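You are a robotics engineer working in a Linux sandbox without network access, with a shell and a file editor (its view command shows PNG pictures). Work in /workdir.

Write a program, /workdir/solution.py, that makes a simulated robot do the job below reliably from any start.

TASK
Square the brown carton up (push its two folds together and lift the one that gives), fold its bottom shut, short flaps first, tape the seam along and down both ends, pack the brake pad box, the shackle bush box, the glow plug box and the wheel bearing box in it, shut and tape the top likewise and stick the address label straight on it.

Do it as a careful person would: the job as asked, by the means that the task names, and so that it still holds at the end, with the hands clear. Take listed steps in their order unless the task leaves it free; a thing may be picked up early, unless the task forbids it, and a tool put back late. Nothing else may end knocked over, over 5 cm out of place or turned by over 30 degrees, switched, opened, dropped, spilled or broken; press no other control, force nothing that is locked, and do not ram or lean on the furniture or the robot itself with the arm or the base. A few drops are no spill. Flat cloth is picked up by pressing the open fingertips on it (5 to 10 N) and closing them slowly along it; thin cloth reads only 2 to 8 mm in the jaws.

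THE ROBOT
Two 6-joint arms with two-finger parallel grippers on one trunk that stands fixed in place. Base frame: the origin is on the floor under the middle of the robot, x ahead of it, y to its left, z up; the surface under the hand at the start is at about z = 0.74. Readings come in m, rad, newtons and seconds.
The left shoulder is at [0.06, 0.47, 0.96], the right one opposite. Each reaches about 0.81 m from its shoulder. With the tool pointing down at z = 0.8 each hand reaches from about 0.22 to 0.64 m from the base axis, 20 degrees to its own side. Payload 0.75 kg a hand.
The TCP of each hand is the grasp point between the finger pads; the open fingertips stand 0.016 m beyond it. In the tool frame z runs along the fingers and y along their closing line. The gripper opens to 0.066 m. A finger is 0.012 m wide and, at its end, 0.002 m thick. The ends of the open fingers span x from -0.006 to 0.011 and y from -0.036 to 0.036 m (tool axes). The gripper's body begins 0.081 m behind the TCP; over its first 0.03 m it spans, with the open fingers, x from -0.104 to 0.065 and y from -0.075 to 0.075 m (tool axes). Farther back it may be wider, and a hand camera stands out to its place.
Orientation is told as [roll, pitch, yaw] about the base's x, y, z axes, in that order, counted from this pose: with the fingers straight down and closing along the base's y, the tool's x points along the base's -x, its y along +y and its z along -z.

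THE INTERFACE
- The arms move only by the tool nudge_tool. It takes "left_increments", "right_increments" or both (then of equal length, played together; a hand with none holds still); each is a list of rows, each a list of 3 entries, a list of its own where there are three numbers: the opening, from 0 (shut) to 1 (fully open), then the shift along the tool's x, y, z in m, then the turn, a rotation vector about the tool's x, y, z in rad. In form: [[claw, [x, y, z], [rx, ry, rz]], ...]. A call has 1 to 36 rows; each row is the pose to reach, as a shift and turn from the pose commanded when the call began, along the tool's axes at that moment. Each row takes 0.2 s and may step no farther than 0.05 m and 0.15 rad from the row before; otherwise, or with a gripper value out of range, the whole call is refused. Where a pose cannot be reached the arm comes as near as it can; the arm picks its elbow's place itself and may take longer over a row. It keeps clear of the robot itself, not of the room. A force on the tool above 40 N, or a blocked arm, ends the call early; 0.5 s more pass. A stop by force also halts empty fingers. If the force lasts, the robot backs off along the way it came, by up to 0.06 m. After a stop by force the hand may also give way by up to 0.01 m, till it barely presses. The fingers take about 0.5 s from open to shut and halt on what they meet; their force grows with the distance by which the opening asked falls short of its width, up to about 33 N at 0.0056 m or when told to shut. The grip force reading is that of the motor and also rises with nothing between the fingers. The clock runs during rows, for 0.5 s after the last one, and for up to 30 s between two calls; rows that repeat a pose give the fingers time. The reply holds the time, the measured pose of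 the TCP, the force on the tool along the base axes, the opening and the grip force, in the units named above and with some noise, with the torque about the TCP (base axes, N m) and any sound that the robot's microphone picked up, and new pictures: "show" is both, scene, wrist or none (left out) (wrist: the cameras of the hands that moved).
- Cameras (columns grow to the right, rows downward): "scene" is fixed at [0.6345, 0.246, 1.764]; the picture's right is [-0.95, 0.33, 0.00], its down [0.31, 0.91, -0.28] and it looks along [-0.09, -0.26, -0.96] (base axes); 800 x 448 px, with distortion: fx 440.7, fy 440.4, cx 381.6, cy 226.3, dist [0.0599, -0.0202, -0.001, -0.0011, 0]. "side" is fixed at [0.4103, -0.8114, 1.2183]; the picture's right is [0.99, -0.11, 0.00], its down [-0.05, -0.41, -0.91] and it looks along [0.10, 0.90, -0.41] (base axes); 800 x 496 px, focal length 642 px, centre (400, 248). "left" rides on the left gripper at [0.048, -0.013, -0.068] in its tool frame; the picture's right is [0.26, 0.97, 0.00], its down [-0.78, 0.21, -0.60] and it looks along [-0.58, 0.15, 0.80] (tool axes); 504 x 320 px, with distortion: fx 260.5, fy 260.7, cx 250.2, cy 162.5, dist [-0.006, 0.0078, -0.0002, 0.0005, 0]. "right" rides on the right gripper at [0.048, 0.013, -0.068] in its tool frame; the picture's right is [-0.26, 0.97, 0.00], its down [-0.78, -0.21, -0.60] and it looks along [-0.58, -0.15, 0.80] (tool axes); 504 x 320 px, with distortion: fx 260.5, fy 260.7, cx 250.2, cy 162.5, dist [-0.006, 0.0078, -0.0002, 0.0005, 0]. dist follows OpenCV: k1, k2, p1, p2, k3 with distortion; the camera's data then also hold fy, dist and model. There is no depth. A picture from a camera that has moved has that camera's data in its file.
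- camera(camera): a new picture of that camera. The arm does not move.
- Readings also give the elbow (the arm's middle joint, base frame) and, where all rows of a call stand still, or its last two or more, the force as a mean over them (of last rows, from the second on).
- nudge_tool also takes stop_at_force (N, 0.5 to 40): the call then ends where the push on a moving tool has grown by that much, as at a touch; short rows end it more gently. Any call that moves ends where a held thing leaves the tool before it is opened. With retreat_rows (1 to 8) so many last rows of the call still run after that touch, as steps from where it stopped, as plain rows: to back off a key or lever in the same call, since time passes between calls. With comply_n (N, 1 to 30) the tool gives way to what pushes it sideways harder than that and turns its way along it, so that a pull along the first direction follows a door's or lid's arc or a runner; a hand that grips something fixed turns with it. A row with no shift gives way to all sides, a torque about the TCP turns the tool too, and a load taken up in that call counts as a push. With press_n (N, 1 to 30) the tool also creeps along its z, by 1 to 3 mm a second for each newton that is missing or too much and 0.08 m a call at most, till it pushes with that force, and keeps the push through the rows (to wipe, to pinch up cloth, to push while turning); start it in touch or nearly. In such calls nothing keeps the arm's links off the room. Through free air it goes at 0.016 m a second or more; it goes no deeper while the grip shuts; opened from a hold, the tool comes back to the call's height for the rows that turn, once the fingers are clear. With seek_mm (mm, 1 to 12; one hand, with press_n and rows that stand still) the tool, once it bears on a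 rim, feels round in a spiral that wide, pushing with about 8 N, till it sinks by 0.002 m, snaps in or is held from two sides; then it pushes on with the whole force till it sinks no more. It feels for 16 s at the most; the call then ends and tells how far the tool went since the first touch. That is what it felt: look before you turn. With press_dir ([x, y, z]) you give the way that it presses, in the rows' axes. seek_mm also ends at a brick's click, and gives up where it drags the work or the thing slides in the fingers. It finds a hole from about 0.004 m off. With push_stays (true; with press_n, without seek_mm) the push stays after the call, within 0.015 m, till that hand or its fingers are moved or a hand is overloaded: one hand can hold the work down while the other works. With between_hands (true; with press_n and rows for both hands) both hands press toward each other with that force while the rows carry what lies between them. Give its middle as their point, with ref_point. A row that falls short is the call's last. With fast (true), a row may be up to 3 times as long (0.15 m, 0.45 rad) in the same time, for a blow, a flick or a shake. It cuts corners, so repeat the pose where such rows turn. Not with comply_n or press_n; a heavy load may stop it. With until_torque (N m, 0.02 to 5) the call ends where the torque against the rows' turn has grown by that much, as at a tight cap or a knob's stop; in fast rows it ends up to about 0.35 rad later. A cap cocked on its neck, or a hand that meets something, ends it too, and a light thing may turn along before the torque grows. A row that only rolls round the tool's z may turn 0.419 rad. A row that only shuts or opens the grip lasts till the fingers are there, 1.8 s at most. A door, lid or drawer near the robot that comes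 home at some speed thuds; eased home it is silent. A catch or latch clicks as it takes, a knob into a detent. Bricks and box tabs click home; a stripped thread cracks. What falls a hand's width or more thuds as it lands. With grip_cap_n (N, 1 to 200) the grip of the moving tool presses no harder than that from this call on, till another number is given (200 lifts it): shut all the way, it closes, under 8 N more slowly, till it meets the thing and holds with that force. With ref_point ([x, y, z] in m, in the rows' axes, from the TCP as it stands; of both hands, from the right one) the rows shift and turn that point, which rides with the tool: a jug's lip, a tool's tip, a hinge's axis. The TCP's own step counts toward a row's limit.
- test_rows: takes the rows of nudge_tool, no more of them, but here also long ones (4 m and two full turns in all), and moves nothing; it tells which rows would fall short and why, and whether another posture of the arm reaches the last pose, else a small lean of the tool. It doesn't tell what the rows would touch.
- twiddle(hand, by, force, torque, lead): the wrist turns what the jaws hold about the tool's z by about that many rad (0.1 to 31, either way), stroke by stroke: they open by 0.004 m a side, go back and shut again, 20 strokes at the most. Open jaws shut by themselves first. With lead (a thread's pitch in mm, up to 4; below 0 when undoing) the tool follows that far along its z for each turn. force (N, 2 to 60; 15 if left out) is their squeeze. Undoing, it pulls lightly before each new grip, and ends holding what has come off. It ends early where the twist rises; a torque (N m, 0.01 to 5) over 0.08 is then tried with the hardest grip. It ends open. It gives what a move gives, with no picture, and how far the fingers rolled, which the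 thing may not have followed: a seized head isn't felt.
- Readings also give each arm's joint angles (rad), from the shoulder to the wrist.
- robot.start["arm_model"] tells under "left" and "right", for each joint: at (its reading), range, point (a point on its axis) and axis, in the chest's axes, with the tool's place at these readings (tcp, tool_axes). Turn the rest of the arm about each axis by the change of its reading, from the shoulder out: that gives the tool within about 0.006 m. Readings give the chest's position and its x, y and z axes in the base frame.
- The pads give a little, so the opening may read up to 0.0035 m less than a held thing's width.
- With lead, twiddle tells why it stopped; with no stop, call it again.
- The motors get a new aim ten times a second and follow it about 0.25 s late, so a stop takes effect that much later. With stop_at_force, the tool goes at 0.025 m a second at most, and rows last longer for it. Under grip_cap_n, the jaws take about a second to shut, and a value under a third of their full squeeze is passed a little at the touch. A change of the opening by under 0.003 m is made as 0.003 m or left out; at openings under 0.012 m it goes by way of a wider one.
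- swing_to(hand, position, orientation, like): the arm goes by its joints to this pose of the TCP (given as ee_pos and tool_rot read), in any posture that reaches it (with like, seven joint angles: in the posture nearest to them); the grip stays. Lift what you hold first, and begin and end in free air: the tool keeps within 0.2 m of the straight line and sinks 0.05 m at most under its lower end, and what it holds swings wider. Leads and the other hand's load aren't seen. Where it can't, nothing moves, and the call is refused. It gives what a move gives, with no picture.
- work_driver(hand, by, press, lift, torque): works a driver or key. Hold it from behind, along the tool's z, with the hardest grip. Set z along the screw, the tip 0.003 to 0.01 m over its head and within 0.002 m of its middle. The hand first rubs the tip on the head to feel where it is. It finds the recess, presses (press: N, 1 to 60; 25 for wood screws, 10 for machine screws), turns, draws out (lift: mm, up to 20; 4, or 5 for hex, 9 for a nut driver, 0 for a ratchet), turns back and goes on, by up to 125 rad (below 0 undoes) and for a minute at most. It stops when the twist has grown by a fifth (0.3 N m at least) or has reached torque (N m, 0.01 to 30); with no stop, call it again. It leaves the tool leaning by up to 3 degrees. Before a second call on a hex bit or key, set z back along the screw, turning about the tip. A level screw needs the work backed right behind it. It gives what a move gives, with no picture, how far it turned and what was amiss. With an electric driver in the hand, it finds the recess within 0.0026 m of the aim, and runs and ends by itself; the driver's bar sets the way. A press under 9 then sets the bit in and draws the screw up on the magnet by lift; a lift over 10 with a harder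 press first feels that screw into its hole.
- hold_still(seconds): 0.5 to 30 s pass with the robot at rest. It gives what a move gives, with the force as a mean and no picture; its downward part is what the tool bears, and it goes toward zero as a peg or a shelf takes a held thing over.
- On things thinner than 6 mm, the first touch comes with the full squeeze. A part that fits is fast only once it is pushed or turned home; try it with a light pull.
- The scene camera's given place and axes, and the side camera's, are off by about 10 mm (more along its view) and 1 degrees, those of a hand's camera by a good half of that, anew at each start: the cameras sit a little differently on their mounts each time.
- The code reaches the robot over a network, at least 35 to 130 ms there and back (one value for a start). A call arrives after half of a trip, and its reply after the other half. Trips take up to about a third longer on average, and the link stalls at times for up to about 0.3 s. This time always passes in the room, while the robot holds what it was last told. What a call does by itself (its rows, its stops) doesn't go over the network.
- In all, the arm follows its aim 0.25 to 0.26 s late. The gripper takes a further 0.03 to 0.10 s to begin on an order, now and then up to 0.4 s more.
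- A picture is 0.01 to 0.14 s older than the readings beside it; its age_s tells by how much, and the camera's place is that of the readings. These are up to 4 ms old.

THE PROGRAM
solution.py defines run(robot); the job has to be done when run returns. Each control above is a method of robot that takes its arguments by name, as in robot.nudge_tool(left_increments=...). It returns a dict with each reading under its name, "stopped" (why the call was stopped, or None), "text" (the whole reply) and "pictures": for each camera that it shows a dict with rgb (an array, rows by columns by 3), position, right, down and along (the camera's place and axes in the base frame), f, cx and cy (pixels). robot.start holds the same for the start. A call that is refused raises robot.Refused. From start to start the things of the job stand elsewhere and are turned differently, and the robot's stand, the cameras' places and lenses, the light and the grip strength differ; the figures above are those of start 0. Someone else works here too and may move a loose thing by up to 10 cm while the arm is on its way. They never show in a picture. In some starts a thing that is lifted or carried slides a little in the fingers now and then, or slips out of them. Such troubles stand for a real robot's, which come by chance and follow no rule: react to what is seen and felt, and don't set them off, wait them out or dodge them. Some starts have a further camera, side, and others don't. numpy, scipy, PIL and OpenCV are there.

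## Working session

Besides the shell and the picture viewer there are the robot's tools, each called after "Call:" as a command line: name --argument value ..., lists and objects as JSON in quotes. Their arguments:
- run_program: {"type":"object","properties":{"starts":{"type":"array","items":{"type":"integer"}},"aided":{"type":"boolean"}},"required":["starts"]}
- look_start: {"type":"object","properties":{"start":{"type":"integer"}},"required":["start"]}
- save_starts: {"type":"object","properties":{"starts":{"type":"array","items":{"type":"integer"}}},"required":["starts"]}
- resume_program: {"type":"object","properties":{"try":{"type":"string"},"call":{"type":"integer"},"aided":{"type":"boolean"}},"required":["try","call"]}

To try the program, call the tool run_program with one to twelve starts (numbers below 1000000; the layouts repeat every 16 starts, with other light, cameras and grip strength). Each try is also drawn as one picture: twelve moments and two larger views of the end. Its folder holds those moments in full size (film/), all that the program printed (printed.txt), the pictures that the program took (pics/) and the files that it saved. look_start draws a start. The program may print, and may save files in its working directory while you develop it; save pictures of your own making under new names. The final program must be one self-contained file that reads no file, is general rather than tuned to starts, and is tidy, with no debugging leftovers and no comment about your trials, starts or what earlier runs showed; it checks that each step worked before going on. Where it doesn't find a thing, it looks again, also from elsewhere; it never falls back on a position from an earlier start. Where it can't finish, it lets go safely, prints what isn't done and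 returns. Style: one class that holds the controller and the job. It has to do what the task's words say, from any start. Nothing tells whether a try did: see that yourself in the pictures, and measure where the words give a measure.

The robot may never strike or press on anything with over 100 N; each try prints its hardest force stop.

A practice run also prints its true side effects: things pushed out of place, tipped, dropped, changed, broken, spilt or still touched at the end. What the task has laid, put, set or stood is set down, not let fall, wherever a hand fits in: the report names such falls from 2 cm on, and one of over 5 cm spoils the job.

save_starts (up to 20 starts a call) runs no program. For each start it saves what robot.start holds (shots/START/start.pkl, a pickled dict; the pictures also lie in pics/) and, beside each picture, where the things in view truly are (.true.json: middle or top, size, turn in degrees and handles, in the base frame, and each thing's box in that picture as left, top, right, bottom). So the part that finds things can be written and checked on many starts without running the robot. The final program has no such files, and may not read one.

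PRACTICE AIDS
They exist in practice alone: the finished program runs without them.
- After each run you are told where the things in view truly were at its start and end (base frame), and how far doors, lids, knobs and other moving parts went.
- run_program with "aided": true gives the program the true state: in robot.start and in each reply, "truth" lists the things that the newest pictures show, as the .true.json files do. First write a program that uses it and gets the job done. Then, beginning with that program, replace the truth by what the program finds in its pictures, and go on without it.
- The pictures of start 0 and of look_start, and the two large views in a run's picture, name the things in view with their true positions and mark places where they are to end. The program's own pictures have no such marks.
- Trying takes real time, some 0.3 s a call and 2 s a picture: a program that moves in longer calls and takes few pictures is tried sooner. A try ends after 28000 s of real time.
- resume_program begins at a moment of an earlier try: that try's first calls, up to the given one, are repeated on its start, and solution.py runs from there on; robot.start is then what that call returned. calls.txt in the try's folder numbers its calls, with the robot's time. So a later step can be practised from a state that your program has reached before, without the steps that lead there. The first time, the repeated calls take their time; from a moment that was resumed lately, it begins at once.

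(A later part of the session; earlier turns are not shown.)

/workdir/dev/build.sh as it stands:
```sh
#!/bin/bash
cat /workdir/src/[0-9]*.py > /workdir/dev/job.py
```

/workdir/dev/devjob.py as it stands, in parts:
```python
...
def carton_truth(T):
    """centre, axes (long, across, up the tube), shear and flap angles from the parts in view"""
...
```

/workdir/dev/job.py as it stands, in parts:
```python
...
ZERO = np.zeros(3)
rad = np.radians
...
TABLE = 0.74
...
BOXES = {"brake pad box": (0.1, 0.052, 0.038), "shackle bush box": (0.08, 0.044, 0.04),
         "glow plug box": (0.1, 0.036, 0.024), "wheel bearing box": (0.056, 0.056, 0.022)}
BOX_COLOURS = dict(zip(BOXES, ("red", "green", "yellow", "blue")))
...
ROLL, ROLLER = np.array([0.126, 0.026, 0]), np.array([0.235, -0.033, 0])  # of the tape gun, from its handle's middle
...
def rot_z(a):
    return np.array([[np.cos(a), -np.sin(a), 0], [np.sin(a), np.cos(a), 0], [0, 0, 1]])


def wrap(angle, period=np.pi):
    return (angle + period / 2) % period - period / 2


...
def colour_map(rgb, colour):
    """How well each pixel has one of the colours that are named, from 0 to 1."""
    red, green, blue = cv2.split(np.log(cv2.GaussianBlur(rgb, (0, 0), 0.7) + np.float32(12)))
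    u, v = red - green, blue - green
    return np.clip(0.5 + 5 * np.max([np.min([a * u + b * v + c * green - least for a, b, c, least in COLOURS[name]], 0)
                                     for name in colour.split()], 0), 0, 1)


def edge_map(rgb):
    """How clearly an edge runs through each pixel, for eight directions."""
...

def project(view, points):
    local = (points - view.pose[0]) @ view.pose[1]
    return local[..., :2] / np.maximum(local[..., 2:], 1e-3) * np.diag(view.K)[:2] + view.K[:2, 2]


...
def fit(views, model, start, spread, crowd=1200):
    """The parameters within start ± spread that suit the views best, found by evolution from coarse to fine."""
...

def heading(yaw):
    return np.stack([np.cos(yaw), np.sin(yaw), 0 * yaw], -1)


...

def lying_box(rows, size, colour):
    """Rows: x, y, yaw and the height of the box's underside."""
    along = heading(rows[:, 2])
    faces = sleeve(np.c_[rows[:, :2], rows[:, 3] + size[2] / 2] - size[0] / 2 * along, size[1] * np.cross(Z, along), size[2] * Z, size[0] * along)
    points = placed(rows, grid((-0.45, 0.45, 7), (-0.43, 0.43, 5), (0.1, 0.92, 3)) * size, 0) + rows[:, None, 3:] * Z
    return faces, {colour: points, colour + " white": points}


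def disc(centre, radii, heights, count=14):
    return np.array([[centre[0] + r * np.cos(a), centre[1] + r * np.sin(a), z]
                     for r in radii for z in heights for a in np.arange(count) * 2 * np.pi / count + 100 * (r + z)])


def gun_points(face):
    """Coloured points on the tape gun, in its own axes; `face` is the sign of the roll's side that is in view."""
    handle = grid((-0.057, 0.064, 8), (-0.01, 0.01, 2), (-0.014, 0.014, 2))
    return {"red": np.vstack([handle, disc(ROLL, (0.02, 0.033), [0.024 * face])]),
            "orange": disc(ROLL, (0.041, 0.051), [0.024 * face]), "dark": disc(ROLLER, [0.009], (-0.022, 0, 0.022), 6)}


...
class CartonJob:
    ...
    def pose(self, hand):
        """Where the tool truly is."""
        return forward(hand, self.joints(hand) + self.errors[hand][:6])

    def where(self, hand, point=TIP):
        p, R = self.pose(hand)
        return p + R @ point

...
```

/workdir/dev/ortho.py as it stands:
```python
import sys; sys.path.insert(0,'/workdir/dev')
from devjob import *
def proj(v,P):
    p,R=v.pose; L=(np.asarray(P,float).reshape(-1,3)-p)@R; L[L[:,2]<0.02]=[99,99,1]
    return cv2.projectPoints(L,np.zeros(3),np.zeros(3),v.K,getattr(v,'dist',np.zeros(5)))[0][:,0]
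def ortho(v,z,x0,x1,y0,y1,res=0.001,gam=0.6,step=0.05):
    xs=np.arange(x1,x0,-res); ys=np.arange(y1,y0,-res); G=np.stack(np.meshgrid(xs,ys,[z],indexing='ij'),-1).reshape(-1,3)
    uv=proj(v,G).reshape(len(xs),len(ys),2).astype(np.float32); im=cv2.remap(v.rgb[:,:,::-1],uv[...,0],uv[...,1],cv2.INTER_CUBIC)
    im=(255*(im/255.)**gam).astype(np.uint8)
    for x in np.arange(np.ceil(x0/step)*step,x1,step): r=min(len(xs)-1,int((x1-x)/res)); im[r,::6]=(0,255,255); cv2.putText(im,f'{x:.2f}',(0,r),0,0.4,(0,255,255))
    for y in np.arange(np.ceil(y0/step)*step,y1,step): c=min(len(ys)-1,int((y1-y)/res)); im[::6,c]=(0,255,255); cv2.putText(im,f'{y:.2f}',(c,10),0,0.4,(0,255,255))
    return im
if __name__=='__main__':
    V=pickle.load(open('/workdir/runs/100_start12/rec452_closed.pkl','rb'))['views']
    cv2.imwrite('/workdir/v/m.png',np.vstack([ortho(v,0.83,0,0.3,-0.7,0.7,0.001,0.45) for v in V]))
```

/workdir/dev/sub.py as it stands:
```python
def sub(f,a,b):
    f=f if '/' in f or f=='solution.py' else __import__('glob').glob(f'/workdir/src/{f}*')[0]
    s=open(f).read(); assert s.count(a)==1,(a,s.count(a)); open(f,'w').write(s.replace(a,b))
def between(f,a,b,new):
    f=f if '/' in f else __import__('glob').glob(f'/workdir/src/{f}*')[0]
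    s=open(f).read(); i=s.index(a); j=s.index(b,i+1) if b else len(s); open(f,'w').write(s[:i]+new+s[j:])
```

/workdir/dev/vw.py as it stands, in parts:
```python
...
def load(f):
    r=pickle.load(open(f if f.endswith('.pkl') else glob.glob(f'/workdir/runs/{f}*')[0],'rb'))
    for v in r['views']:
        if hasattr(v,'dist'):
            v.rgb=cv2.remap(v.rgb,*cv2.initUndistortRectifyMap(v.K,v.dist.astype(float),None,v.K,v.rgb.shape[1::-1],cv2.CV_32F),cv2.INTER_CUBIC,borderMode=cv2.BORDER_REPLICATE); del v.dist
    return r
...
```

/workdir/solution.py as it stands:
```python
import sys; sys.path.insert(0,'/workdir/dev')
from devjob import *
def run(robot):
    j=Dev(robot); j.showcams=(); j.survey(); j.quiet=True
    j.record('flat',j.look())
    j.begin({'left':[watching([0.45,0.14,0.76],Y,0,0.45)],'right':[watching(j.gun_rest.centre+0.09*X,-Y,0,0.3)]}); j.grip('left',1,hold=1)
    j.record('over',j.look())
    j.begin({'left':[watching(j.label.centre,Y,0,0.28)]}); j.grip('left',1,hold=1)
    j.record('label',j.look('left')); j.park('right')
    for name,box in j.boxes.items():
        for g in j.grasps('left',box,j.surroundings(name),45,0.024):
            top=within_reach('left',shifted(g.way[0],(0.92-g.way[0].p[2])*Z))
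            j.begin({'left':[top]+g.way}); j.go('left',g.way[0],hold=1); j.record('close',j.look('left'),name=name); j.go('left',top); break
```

View /workdir/v/m.png

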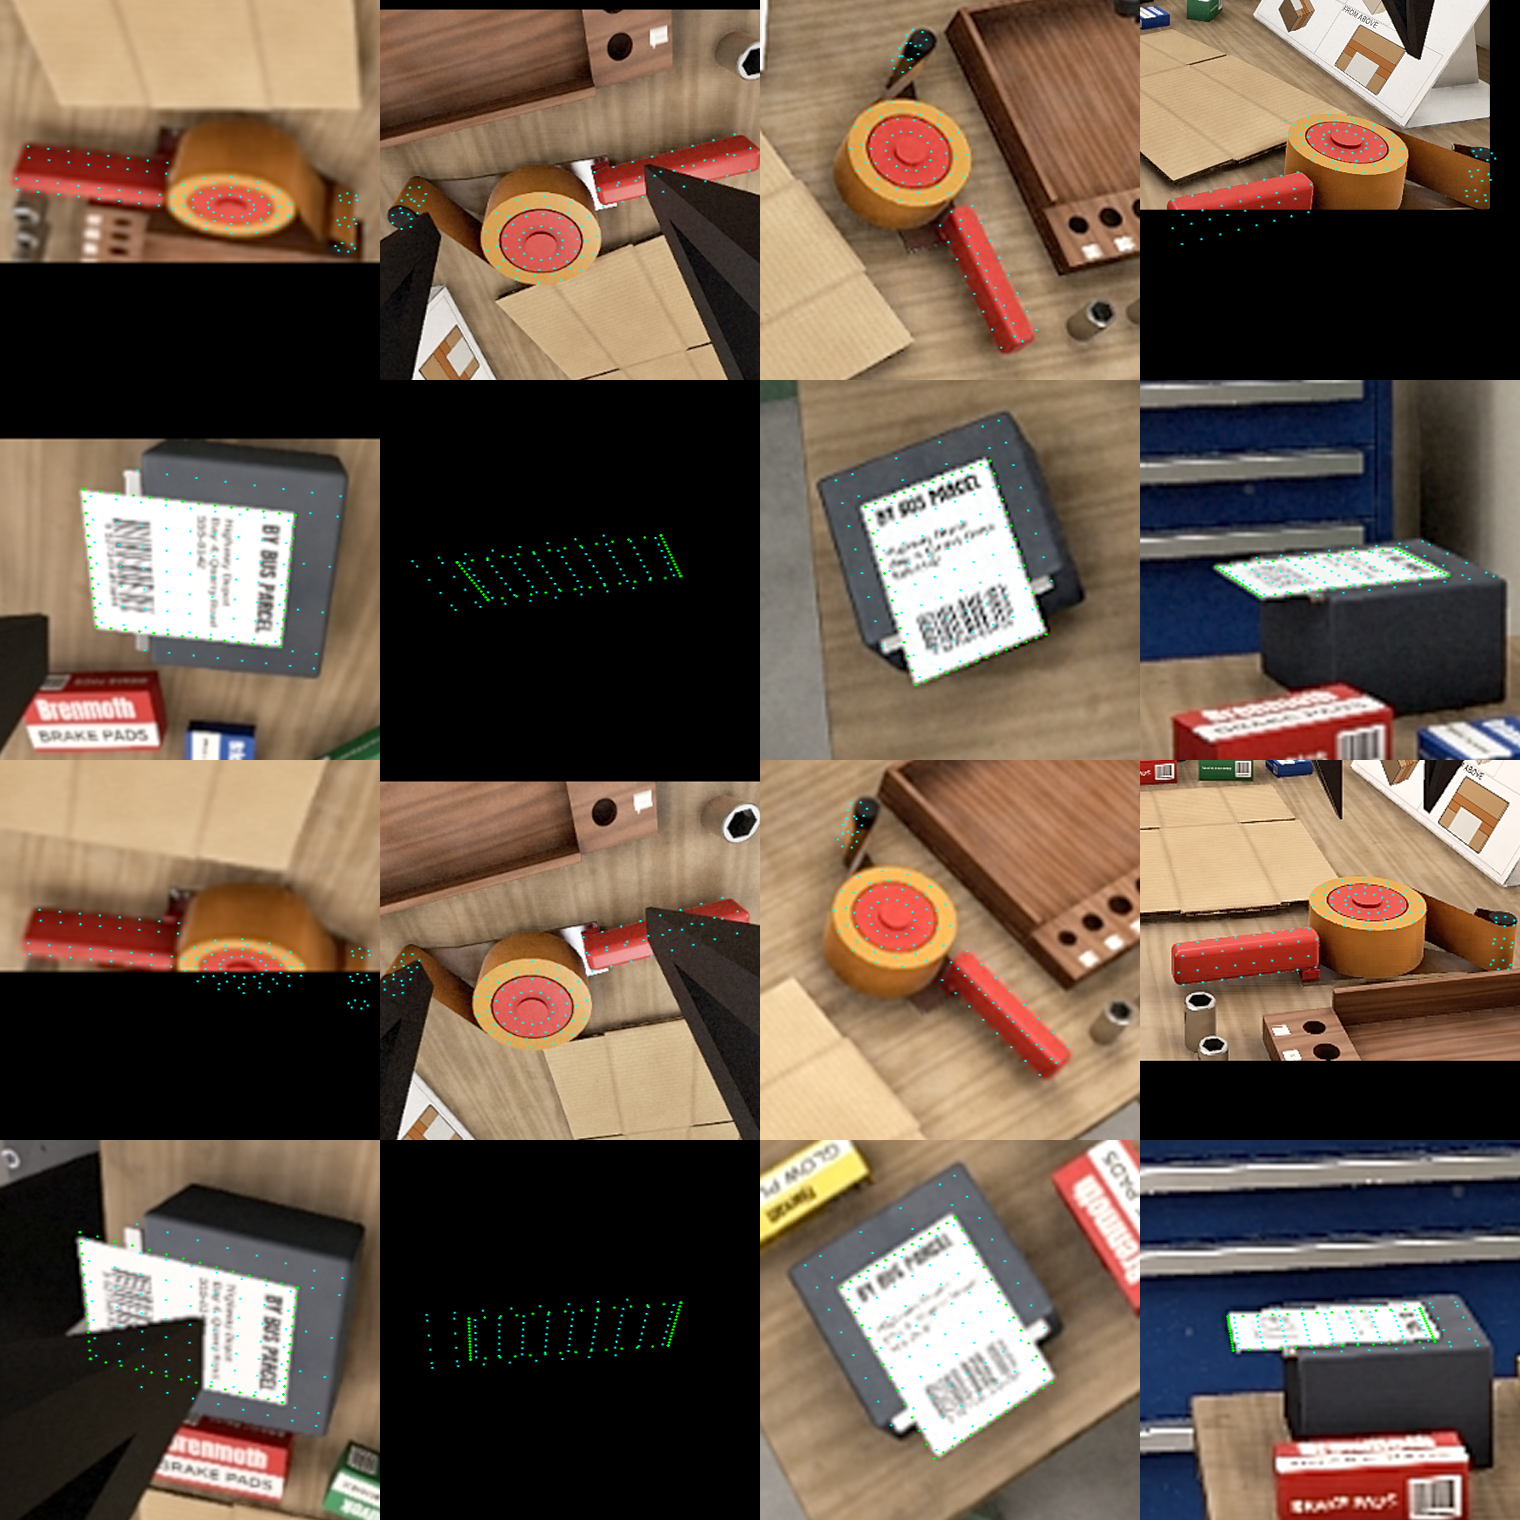

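```bash
cd /workdir && python3 - <<'E'
import sys; sys.path.insert(0,'dev')
from sub import *
sub('30','''"dark": disc(ROLLER, [0.009], (-0.022, 0, 0.022), 6)}''','''"dark": disc(ROLLER, (0.004, 0.008), [0.025 * face], 4)}''')
E
bash dev/build.sh; cat > dev/ev2.py <<'E'
import sys,time; sys.path.insert(0,'/workdir/dev')
from vw import *
def E(p,T,per=np.pi): return '%3.0f %3.0f %4.1f'%(*(1e3*(p[:2]-T[:2])),np.degrees(wrap(p[2]-T[2],per)))
for n in map(int,sys.argv[1:] or range(32,48)):
    R=lambda k:[load(f) for f in sorted(glob.glob(f'/workdir/runs/12[34]_start{n}/rec*{k}*'))]
    r=R('over')[0]; K=r['known']; V=r['views']; t0=time.time()
    T=np.r_[K['red tape gun']['handles'][0][:2],rad(K['red tape gun']['yaw'])]
    p,q=fit(V,lying_gun,[0.38,-0.45,0],[0.15,0.2,0.5],3000); o=f'{n} {len(V)} gun {E(p,T)} q{q["red"]:.2f}'
    p,q=fit(V[1:2],lying_gun,p,[0.02,0.02,0.1],300); o+=f' R {E(p,T)}'
    T=np.r_[K['address label']['centre'][:2],rad(K['address label']['yaw']+90)]
    p,q=fit(V,lying_label,[0.4,0.24,0],[0.17,0.2,0.7],3000); o+=f' | lab {E(p,T)} q{q["edges"]:.2f}'
    p,q=fit(R('label')[0]['views'],lying_label,p,[0.02,0.02,0.1],300); o+=f' L {E(p,T)}'
    c=carton_truth(K); e=c.R[:,0]; yaw=wrap(np.arctan2(e[1],e[0])-np.pi/2); T=np.r_[(c.centre+0.075*np.cos(rad(c.shear))*rot_z(yaw)@Y)[:2],yaw]
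    p,q=fit(R('flat')[0]['views'],lying_carton,[0.42,-0.1,0,rad(2)],[0.14,0.2,0.7,0],4000); o+=f' | flat {E(p,T)} q{q["edges"]:.2f}'
    print(o,'%.0fs'%(time.time()-t0),flush=True); o='    '
    for c in R('close'):
        name=c['name']; size=np.array(BOXES[name]); m=lambda rows:lying_box(rows,size,BOX_COLOURS[name]); per=np.pi/(1+('wheel' in name))
        t=K[name]; T=np.r_[t['centre'][:2],rad(t['yaw'])]
        p,q=fit(V,m,[0.49,0.1,0,TABLE],[0.29,0.35,1.7,0],4000); o+=f' | {name[:2]} {E(p,T,per)} q{q[BOX_COLOURS[name]]:.2f},{q["edges"]:.2f}'
        t=c['known'][name]; T=np.r_[t['centre'][:2],rad(t['yaw'])]
        p,q=fit(c['views'],m,p,[0.02,0.02,0.2,0],300); o+=f' C {E(p,T,per)} {q["edges"]:.2f}'
    print(o,flush=True)
E
python3 dev/ev2.py
```

```text
32 4 gun   2   2  0.8 q0.92 R   5   3 -0.5 | lab  -4   3  0.3 q0.98 L  -5   4  0.6 | flat  -1   5  0.4 q0.89 2s
     | br  -3   4  0.1 q0.49,0.92 C -19   1  0.6 0.54 | sh  -7   5  0.9 q0.58,0.82 C  12  14  0.6 0.58 | gl  -1   5  0.8 q0.56,0.87 C  -2 -15 -0.1 0.62 | wh  -4   4  3.0 q0.46,0.82 C  -3   5  0.5 0.92
33 4 gun   8  -4  0.6 q0.94 R  12 -20  6.2 | lab   6  -3  0.0 q0.96 L   6  -4  0.1 | flat   4  -1 -0.2 q0.91 1s
     | br 405 -348 -33.5 q0.00,0.45 C 425 -328 -35.2 0.13 | sh   5  -3 -2.6 q0.54,0.79 C  16  -3 -5.0 0.59 | gl 252 -317 -38.4 q0.00,0.52 C 252 -317 -38.4 0.00 | wh   5  -4 -0.8 q0.55,0.88 C   6  -4 -1.9 0.87
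34 4 gun  -2   4 -0.3 q0.92 R  -0   3 -0.8 | lab   0  -2 -1.5 q0.99 L  -1  -2 -0.5 | flat   0   2  0.1 q0.90 2s
     | br  -0   1 -0.5 q0.56,0.92 C  17   5 -0.9 0.50 | sh  -1  -2  0.4 q0.63,0.88 C  -7  -9 -0.5 0.53 | gl -37 -332 -64.0 q0.00,0.45 C -37 -332 -64.0 0.00 | wh  -0  -0 -1.3 q0.54,0.89 C  -0  -1 -0.6 0.91
35 4 gun  -1   0  0.6 q0.83 R   6  -9  6.2 | lab  -6   2 -0.5 q0.98 L  -5   0  0.2 | flat  -5   1  0.6 q0.84 1s
     | br  -4   1 -0.9 q0.45,0.85 C  -5 -17  0.1 0.57 | sh 146 -295 77.8 q0.00,0.54 C 146 -295 77.8 0.00 | gl 284 -185 -17.3 q0.00,0.56 C 288 -180 -28.0 0.43 | wh 120 -114  8.9 q0.00,0.63 C 120 -114  8.9 0.00
36 4 gun  -2  -0 -0.5 q0.91 R  -2   1 -1.0 | lab   1  -1 -1.0 q0.82 L   2  -1 -0.9 | flat   1  -0 -0.2 q0.91 2s
     | br  -0  -3 -1.3 q0.55,0.93 C   1  -1 -1.5 0.86 | gl   3  -2 -1.1 q0.54,0.88 C   3 -18 -0.8 0.61 | wh   1  -1 -2.9 q0.46,0.81 C   1  -2 -0.2 0.89
37 4 gun   5   2  0.2 q0.90 R  10  -9  5.9 | lab  -0   1  1.2 q0.99 L   0   3  1.6 | flat   2   1  0.3 q0.92 1s
     | br   0   4  0.2 q0.52,0.93 C  -1  17  0.5 0.56 | sh   1   2 -0.3 q0.56,0.89 C  15  -5 -0.3 0.60 | gl  32 -285 80.3 q0.00,0.57 C  12 -265 77.4 0.26 | wh 356 -330 -22.4 q0.00,0.64 C 356 -330 -22.4 0.00
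38 4 gun   5  -1 -0.2 q0.90 R  11 -13  5.5 | lab   2   1 -1.5 q0.88 L   2  -0  1.1 | flat   3   2  0.0 q0.89 1s
     | br   4   0 -0.1 q0.59,0.91 C   8 -17 -0.2 0.34 | sh   2   0 -1.1 q0.63,0.88 C  -3   3 -7.3 0.46 | gl 129 -275 52.5 q0.00,0.55 C 129 -275 52.5 0.00 | wh   4  -1 -0.3 q0.44,0.90 C   3  -0  1.0 0.83
39 4 gun  -5   5 -1.3 q0.86 R  -7  -3 -0.5 | lab  -4  -4  0.8 q0.96 L  -2  -0  0.5 | flat  -3   0 -0.4 q0.86 1s
     | br   1  -3 -5.6 q0.45,0.80 C   1 -17 -0.1 0.55 | sh 100 -490 77.1 q0.00,0.40 C 100 -490 77.1 0.00 | gl 298 -296 12.5 q0.00,0.49 C 300 -309 12.5 0.14 | wh  -4  -3  3.6 q0.46,0.92 C  -2  -3  2.5 0.74
40 4 gun   6  -0 -0.5 q0.89 R   9  -5  2.4 | lab   4  -1  0.9 q0.96 L   4  -3 -0.2 | flat   2  -2  0.5 q0.89 2s
     | br   2  -2 -0.1 q0.60,0.83 C  22   8 -8.2 0.49 | sh   3  -2  1.2 q0.62,0.82 C   1   1 -1.4 0.56 | gl 309 -256 12.3 q0.00,0.51 C 289 -258  0.8 0.05 | wh   4  -1  0.4 q0.54,0.88 C   4  -1  0.1 0.93
41 4 gun  10   4  1.3 q0.97 R  14  -4  5.0 | lab  -0   4 -1.4 q0.95 L   1   1  0.5 | flat   5   3  0.6 q0.89 1s
     | br   3   1  0.5 q0.52,0.86 C  19   5  5.0 0.64 | sh   3   3  2.0 q0.56,0.92 C  -1   0  0.8 0.50 | gl 215 -395  3.8 q0.00,0.50 C 215 -395  3.8 0.00 | wh   3   4  1.1 q0.54,0.84 C   3   5  0.4 0.87
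42 4 gun   0   0  0.5 q0.83 R   6 -12  6.3 | lab  -2   0 -1.4 q0.95 L  -2  -2 -0.3 | flat  -1  -0  0.1 q0.86 1s
     | br  -4  -2  1.0 q0.55,0.81 C   4  14 -0.6 0.66 | sh  -2  -2 -0.1 q0.60,0.87 C  14 -14 -6.9 0.49 | gl  -0  -3 -0.4 q0.51,0.90 C  -2 -15 -0.2 0.60 | wh  73 -295 35.9 q0.00,0.43 C  73 -295 35.9 0.00
43 4 gun   0   1 -0.5 q0.81 R   1   1 -0.1 | lab   3   0 -2.4 q0.95 L   0  -2 -0.9 | flat  -0  -2  0.4 q0.86 1s
     | br 398 -274  7.4 q0.00,0.44 C 380 -254 13.2 0.32 | sh   1  -3 -1.8 q0.62,0.91 C  -2  -5 -1.2 0.75 | gl 298 -224 -16.4 q0.00,0.54 C 291 -204 -7.1 0.46 | wh   3  -2  0.4 q0.57,0.88 C   1  -3 -0.7 0.92
44 4 gun   4   1 -0.1 q0.85 R  10  -7  3.5 | lab   6  -2 -1.1 q0.99 L   5  -1  0.2 | flat   6   1 -0.3 q0.84 2s
     | br   5   1  0.1 q0.56,0.84 C   5 -17  6.8 0.62 | sh   7  -0 -0.8 q0.65,0.81 C   5   0 -1.2 0.83 | gl   6  -2 -0.6 q0.54,0.83 C -29 -22 -11.0 0.26 | wh   5  -1  2.5 q0.48,0.84 C   4  -1  0.6 0.88
45 4 gun   7   0  0.6 q0.94 R  10 -11  6.0 | lab   0   0  0.2 q0.97 L  -0   2  0.8 | flat   3   3  0.7 q0.88 1s
     | br   1   4  1.2 q0.45,0.91 C  17   4  2.0 0.61 | sh  -0   4 -0.1 q0.50,0.83 C   1   3 -0.8 0.85 | gl   3   3 -0.1 q0.45,0.83 C   0   4  0.6 0.95 | wh   2   3  1.8 q0.48,0.82 C   2   2  0.1 0.92
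46 4 gun  -6   3 -2.1 q0.82 R  -1  -7  2.2 | lab  -3  -2  0.4 q0.98 L  -2  -1  0.5 | flat  -4  -3 -0.2 q0.89 2s
     | br  -4  -4 -1.4 q0.43,0.83 C -20  -7 -0.4 0.60 | sh 157 -398 -21.9 q0.00,0.35 C 157 -398 -21.9 0.00 | gl  87 -298 -83.4 q0.00,0.50 C  87 -298 -83.4 0.00 | wh  -4  -4  1.5 q0.52,0.94 C  -3  -3 -0.3 0.91
47 4 gun  20   2  3.5 q0.90 R  20  -9  7.7 | lab   3   3  2.2 q0.97 L   3   1  0.9 | flat  10   6  0.7 q0.90 1s
     | br   5   1  0.6 q0.61,0.82 C  10  18  0.9 0.59 | sh   3   7  1.4 q0.56,0.88 C   5   6  0.1 0.90 | gl  77 -243 -78.3 q0.00,0.56 C  73 -228 -88.9 0.25 | wh   6   6  1.9 q0.53,0.89 C   6   5  1.6 0.89
```

```bash
cd /workdir && python3 - <<'E'
import sys; sys.path.insert(0,'dev')
from sub import *
between('30','def project(view','def heading(yaw)','''def unveiled(rgb):
    """The pixels that do not show the black robot."""
    black = cv2.morphologyEx((cv2.blur(rgb, (3, 3)).max(2) < 52).astype(np.uint8), cv2.MORPH_OPEN, np.ones((7, 7)))
    return 1 - cv2.dilate(black, np.ones((7, 7))).astype(np.float32)


def project(view, points):
    local = (points - view.pose[0]) @ view.pose[1]
    return local[..., :2] / np.maximum(local[..., 2:], 1e-3) * np.diag(view.K)[:2] + view.K[:2, 2]


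def sample(picture, pixels, *layer):
    """The picture's values at pixel places; zero outside it."""
    column, row = np.moveaxis(np.rint(pixels).astype(int), -1, 0)
    inside = (row >= 0) & (row < picture.shape[0]) & (column >= 0) & (column < picture.shape[1])
    return picture[(row * inside, column * inside) + layer] * inside


def hidden(eye, points, faces):
    """Which points, given for each row of faces, lie behind a face."""
    frames = faces[:, :, [1, 2, 0]] - [ZERO, ZERO, eye]
    s, t, depth = np.moveaxis((points - eye)[:, None] @ np.linalg.inv(frames), -1, 0)
    return ((depth > 1.004) & (np.minimum(s, t) > 0.01) & (np.maximum(s, t) < depth - 0.01)).any(1)


def agreement(view, maps, faces, points):
    """For the edges and for each colour: how well the maps bear the model out, as far as it is in sight."""
    def share(values, pixels, among=True):
        return values.mean(1) / np.maximum((sample(maps["free"], pixels) * among).mean(1), 0.4 * np.mean(among))

    shares = {}
    for colour in points:
        pixels = project(view, points[colour])
        shares[colour] = sample(maps[colour], pixels).mean(1) if colour == "dark" else share(sample(maps[colour], pixels), pixels)
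    if faces is not None:
        corner, a, b = np.moveaxis(faces, 2, 0)
        starts, sides = np.hstack([corner, corner, corner + a, corner + b]), np.hstack([a, b, b, a])
        along = (starts[:, :, None] + np.linspace(0.08, 0.92, 7)[:, None] * sides[:, :, None]).reshape(len(faces), -1, 3)
        pixels, shown = project(view, along), ~hidden(view.pose[0], along, faces)
        run = pixels[:, 1::7] - pixels[:, ::7]
        direction = np.rint(np.arctan2(run[..., 1], run[..., 0]) * 8 / np.pi).astype(int) % 8
        shares["edges"] = share(sample(maps["edges"], pixels, np.repeat(direction, 7, 1)) * shown, pixels, shown if len(faces) == 1 else True)
    return shares


def fit(views, model, start, spread, crowd=1200):
    """The parameters within start ± spread that suit the views best, found by evolution from coarse to fine;
    and how well the two best views agree with them."""
    def layers(view, sharp, blur):
        width = blur * view.K[0, 0] / np.linalg.norm(middle - view.pose[0])
        soft = {name: cv2.GaussianBlur(picture, (0, 0), width) for name, picture in sharp.items()}
        if "edges" in soft:
            soft["edges"] = (soft["edges"] - cv2.blur(sharp["edges"], (int(3 * width + 6) * 2 + 1,) * 2)) * (2 + 400 * blur)
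        return soft

    def score(rows):
        shape = model(rows)
        return sum(sum(agreement(view, soft, *shape).values()) for view, soft in zip(views, blurred))

    start, spread, random = np.array(start, float), np.array(spread, float), np.random.default_rng(0)
    faces, points = model(start[None])
    middle = (faces[:, :, 0] if faces is not None else next(iter(points.values()))).mean((0, 1))
    maps = [{"free": unveiled(view.rgb)} for view in views]
    for view, sharp in zip(views, maps):
        sharp.update({colour: colour_map(view.rgb, colour) * (1 if colour == "dark" else sharp["free"]) for colour in points})
        if faces is not None:
            sharp["edges"] = edge_map(view.rgb) * sharp["free"][..., None]
    rows = np.vstack([start, start + spread * random.uniform(-1, 1, (crowd, len(start)))])
    for blur in (0.008, 0.003, 0.001):
        blurred = [layers(view, sharp, blur) for view, sharp in zip(views, maps)]
        for _ in range(7):
            best = rows[np.argsort(-np.concatenate([score(part) for part in np.array_split(rows, 1 + len(rows) // 300)]))[:12]]
            parents, mates = best[random.integers(12, size=(2, 120))]
            rows = np.where(random.random(parents.shape) < 0.25, mates, parents)
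            size = spread * np.exp(random.uniform(-5, -0.7, (120, 1))) * (random.random(rows.shape) < 2.5 / len(start))
            rows = np.vstack([best, np.clip(rows + size * random.normal(size=rows.shape), start - spread, start + spread)])
    shares = [agreement(view, {**sharp, "edges": cv2.dilate(sharp.get("edges", sharp["free"]), None)}, *model(best[:1]))
              for view, sharp in zip(views, maps)]
    return best[0], {name: np.sort([share[name][0] for share in shares])[-2:].mean() for name in shares[0]}


''')
sub('30','''    return faces, {colour: points, colour + " white": points}''','''    return (None, {colour: points}) if rough else (faces, {colour: points, colour + " white": points})''')
sub('30','def lying_box(rows, size, colour):','def lying_box(rows, size, colour, rough=False):')
sub('dev/ev2.py','''p,q=fit(V,m,[0.49,0.1,0,TABLE],[0.29,0.35,1.7,0],4000);''','''p,q=fit(V,lambda rows:lying_box(rows,size,BOX_COLOURS[name],True),[0.49,0.1,0,TABLE],[0.29,0.35,1.7,0],2000); p,q=fit(V,m,p,[0.025,0.025,1.7,0],600);''')
E
bash dev/build.sh; python3 dev/ev2.py | cut -c1-220
```

```text
32 4 gun   2   3  0.7 q0.95 R   5   3 -0.6 | lab  -4   4 -0.7 q1.02 L  -5   4  0.6 | flat  -1   4  0.4 q0.91 2s
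     | br  -5   2 -0.4 q0.68,0.90 C  12   5  1.0 0.76 | sh 137 127 -28.1 q0.85,0.25 C 133 125 -25.4 0.23 | gl  -0   3 -0.6 q0.56,0.81 C  -4   5 -0.3 0.96 | wh  -4   4  0.4 q0.47,0.82 C  -3   5  0.3 0.92
33 4 gun   8  -4  0.7 q0.97 R   9  -7  2.5 | lab   6  -3 -0.2 q0.99 L   6  -4 -0.1 | flat   5  -1 -0.1 q0.91 2s
     | br   7 -14 -0.2 q0.59,0.74 C   6  -3 -0.8 0.92 | sh   6  -4 -1.9 q0.60,0.91 C   8  -1 -4.9 0.73 | gl   7  -0 -2.0 q0.53,0.90 C   7  -4 -0.6 0.98 | wh   5  -5  0.1 q0.57,0.84 C   6  -4 -0.7 0.93
34 4 gun  -1   4 -0.1 q0.95 R  -0   5 -1.3 | lab  -0  -3 -1.5 q1.02 L  -1  -2 -0.3 | flat   0   2 -0.2 q0.91 2s
     | br  -0   0 -0.5 q0.73,0.88 C   1  -0 -0.5 0.93 | sh 120 290 -45.3 q0.94,0.55 C 120 290 -45.3 0.00 | gl  -2  -3  0.1 q0.53,0.83 C  18 -19  2.7 0.59 | wh   1   0 -1.7 q0.63,0.88 C  -0  -1 -0.5 0.91
35 4 gun  -0  -1  1.4 q0.97 R   1   2  0.7 | lab  -6   1 -1.2 q0.93 L  -4   0  0.4 | flat  -5   1  0.5 q0.84 2s
     | br  -4   1 -1.3 q0.58,0.93 C  -4  21  0.5 0.72 | sh  -6   0 -1.2 q0.55,0.84 C  -6   6 -7.2 0.71 | gl  -5   0 -0.0 q0.55,0.84 C  -4   1  0.4 0.94 | wh  -4   1 -1.8 q0.51,0.87 C  -5   1 -0.1 0.94
36 4 gun  -3  -0 -0.5 q0.92 R  -1   2 -1.2 | lab   2  -1 -2.0 q1.05 L   1  -2 -0.9 | flat   1  -1 -0.0 q0.91 2s
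     | br   0  -2 -1.7 q0.67,0.95 C   5  -1 -1.0 0.82 | gl   3  -1 -1.0 q0.54,0.89 C   0  -0 -0.8 0.97 | wh -257 301  8.9 q0.50,0.22 C -262 321 -1.3 0.55
37 4 gun   5   1  0.5 q0.98 R   7  -8  5.4 | lab  -0   1  1.1 q1.08 L   0   2  1.3 | flat   2   3  0.4 q0.92 2s
     | br  -0   0  0.1 q0.68,0.84 C   4 -18 -0.3 0.72 | sh 217 279 31.8 q0.93,0.47 C 217 279 31.8 0.00 | gl   1   1 -0.7 q0.53,0.83 C   2   3  0.1 0.98 | wh   1   2  2.3 q0.51,0.87 C   2   1  0.1 0.89
38 4 gun   5  -0 -0.4 q0.93 R  10  -8  3.8 | lab   4  -1  1.1 q0.99 L   2  -1  1.2 | flat   3   1  0.4 q0.90 2s
     | br   5   0 -1.8 q0.75,1.03 C   2  -3  0.1 0.88 | sh 198 176 -48.8 q0.87,0.47 C 198 176 -48.8 0.00 | gl   1   1  0.1 q0.55,0.85 C   1   1 -3.2 0.90 | wh   4  -1  0.8 q0.61,0.95 C   2  -0 -0.8 0.93
39 4 gun  -5   6 -1.6 q0.85 R  -6   1 -1.9 | lab  -2  -4 -1.2 q0.93 L  -3  -0  0.6 | flat  -4   0 -0.0 q0.88 2s
     | br  -0  -3 -0.3 q0.66,0.86 C  -3   3  3.1 0.75 | sh 154 151 24.1 q0.90,0.17 C 154 151 24.1 0.00 | gl  -3  -3 -1.1 q0.48,0.85 C  -3  -0  0.7 0.90 | wh  -4  -3  3.6 q0.46,0.82 C  -4  -3  0.2 0.79
40 4 gun   5  -1  0.2 q0.97 R   7  -1  1.0 | lab   4  -1  0.7 q0.97 L   4  -3 -0.2 | flat   2  -2  0.6 q0.89 2s
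     | br   2  -1 -0.6 q0.62,0.88 C   6  -0 -0.4 0.90 | sh 396 285 -37.6 q0.86,0.29 C 377 305 -48.9 0.00 | gl   4   0  1.3 q0.47,0.90 C   2  -2 -0.2 0.97 | wh   5   1 -0.4 q0.68,0.85 C   4  -1  0.1 0.93
41 4 gun  10   4  1.5 q0.97 R  11   2  2.7 | lab   1   4 -0.5 q1.14 L   1   1  0.5 | flat   5   4  0.4 q0.89 2s
     | br   2  -1 -0.1 q0.64,0.92 C   3   2 -0.2 0.98 | sh   2   1 -0.3 q0.57,0.89 C   1   3  0.9 0.86 | gl  -1   2  1.0 q0.56,0.84 C  -0   5  0.0 0.97 | wh   4   5  1.6 q0.52,0.88 C   9   5  1.2 0.88
42 4 gun   2  -0  0.5 q0.92 R   6 -11  6.2 | lab  -0   0 -0.3 q1.03 L  -2  -2 -0.2 | flat  -2  -1  0.2 q0.86 2s
     | br  -3  -0  0.4 q0.79,0.93 C -14 -20 -11.1 0.62 | sh 114 295 -49.2 q0.61,0.45 C 114 295 -49.2 0.00 | gl   1  -2 -2.9 q0.50,0.85 C  -2  -2  0.0 0.97 | wh -432 147 -1.8 q0.50,0.47 C -432 147 -1.8 0.00
43 4 gun  -0   0 -0.3 q0.88 R  -0   1 -0.4 | lab   4  -1 -2.8 q1.28 L   2  -1 -0.7 | flat  -0  -1  0.1 q0.88 2s
     | br   3  -0  0.4 q0.58,0.78 C   2  -2 -0.6 0.95 | sh 191 231 -35.4 q0.99,0.33 C 191 231 -35.4 0.00 | gl   1  -2 -0.2 q0.47,0.89 C   2  -3 -2.2 0.97 | wh   2  -2  0.4 q0.56,0.89 C   1  -3 -1.7 0.97
44 4 gun   5   1 -0.2 q0.91 R   9  -5  3.3 | lab   5  -1 -0.1 q1.26 L   5  -1  0.3 | flat   5   1 -0.1 q0.84 2s
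     | br   5   1 -0.5 q0.81,0.85 C   4   0 -1.2 0.88 | sh 109 247 -47.7 q0.97,0.28 C 129 249 -39.0 0.02 | gl   6  -0  0.5 q0.53,0.92 C -29   3 12.9 0.51 | wh   6  -2 -3.0 q0.50,0.85 C   4  -1  0.1 0.86
45 4 gun   6   1  0.8 q0.97 R   7   1  1.3 | lab   1  -0  0.5 q1.00 L  -0   2 -0.1 | flat   2   3  0.8 q0.88 2s
     | br   1   4 -0.3 q0.53,0.88 C -19  -3  0.8 0.73 | sh 195 179 23.5 q0.93,0.42 C 215 172 34.8 0.00 | gl   3   3 -0.8 q0.49,0.86 C   0   5  0.7 0.95 | wh   2   3  0.6 q0.49,0.80 C   2   2  0.2 0.92
46 4 gun  -6   4 -2.2 q0.87 R  -1  -4  1.1 | lab  -3  -2  0.3 q0.98 L  -3  -1 -0.3 | flat  -4  -4 -0.5 q0.89 2s
     | br  -5  -4 -2.8 q0.42,0.83 C  15   5 -0.2 0.74 | sh 211 136 -16.9 q0.37,0.49 C 211 136 -16.9 0.00 | gl  -3  -6  1.0 q0.54,0.89 C  -4  -5 -3.5 0.89 | wh  -3  -3  3.1 q0.49,0.95 C  -4  -4 -0.2 0.92
47 4 gun  20   1  3.9 q0.90 R  18   1  2.9 | lab   2   3  2.3 q0.97 L   3   1  0.9 | flat   9   6  0.7 q0.90 2s
     | br   6   2  0.4 q0.77,0.85 C   2 -12  0.9 0.80 | sh   4   7  0.9 q0.53,0.91 C   4   6 -0.2 0.92 | gl   5  10 -0.4 q0.52,0.88 C   7   7  1.8 1.01 | wh   6   6 -0.3 q0.57,0.89 C   6   5  1.8 0.88
```

```bash
cd /workdir && cat > dev/t.py <<'E'
import sys; sys.path.insert(0,'/workdir/dev')
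from vw import *
ims=[]
for n,k in ((32,0),(35,0),(37,0),(42,0),(45,0),(46,0),(34,2),(35,1)):
    c=load(sorted(glob.glob(f'runs/12*start{n}/rec*close*'))[k]); name=c['name']; size=np.array(BOXES[name]); m=lambda rows:lying_box(rows,size,BOX_COLOURS[name])
    t=c['known'][name]; T=np.r_[t['centre'][:2],rad(t['yaw']),TABLE]; v=c['views'][0]
    p,q=fit([v],m,T,[0.02,0.02,0.2,0],1500); print(n,(p-T)*1000,q)
    im=v.rgb[:,:,::-1].copy(); f,P=m(p[None]); o,a,b=np.moveaxis(f[0],1,0)
    for s,d in zip(np.vstack([o,o,o+a,o+b]),np.vstack([a,b,b,a])): cv2.line(im,*[tuple(map(int,x)) for x in project(v,np.array([s,s+d]))],(0,255,0),1)
    cm=colour_map(v.rgb,BOX_COLOURS[name]+' white'); ims.append(cv2.resize(np.hstack([im,np.dstack([cm*255,cm*255,unveiled(v.rgb)*100]).astype(np.uint8)]),None,fx=.7,fy=.7))
cv2.imwrite('/workdir/v/m.png',np.vstack([np.hstack(ims[i:i+2]) for i in range(0,8,2)]))
E
python3 dev/t.py
```

```text
32 [19.703  6.117 32.226  0.   ] {'red': np.float64(0.2937956195594487), 'red white': np.float64(0.8199980049867628), 'edges': np.float64(0.7100444493856187)}
35 [ -3.237  19.977 -18.077   0.   ] {'red': np.float64(0.31746579032544237), 'red white': np.float64(0.8689224480574229), 'edges': np.float64(0.7282239123919536)}
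37 [  4.055 -12.332   4.093   0.   ] {'red': np.float64(0.3285675573833245), 'red white': np.float64(0.7801823499069914), 'edges': np.float64(0.7591307005276322)}
42 [-1.247 -0.21   0.166  0.   ] {'red': np.float64(0.28742530112967885), 'red white': np.float64(0.8140867494790719), 'edges': np.float64(0.8812608314786121)}
45 [ 1.057  1.498 16.745  0.   ] {'red': np.float64(0.3235148327563336), 'red white': np.float64(0.8172258613647947), 'edges': np.float64(0.89485603367783)}
46 [16.003  4.546 -1.964  0.   ] {'red': np.float64(0.4613607424406905), 'red white': np.float64(0.8583506400453924), 'edges': np.float64(0.7341534926566755)}
34 [  6.182 -10.79   89.696   0.   ] {'yellow': np.float64(0.52900925172231), 'yellow white': np.float64(0.7480108332485964), 'edges': np.float64(0.5874653848744772)}
35 [-5.171  1.349  5.213  0.   ] {'green': np.float64(0.3953002770183121), 'green white': np.float64(0.8876871879532138), 'edges': np.float64(0.857793580938771)}
```

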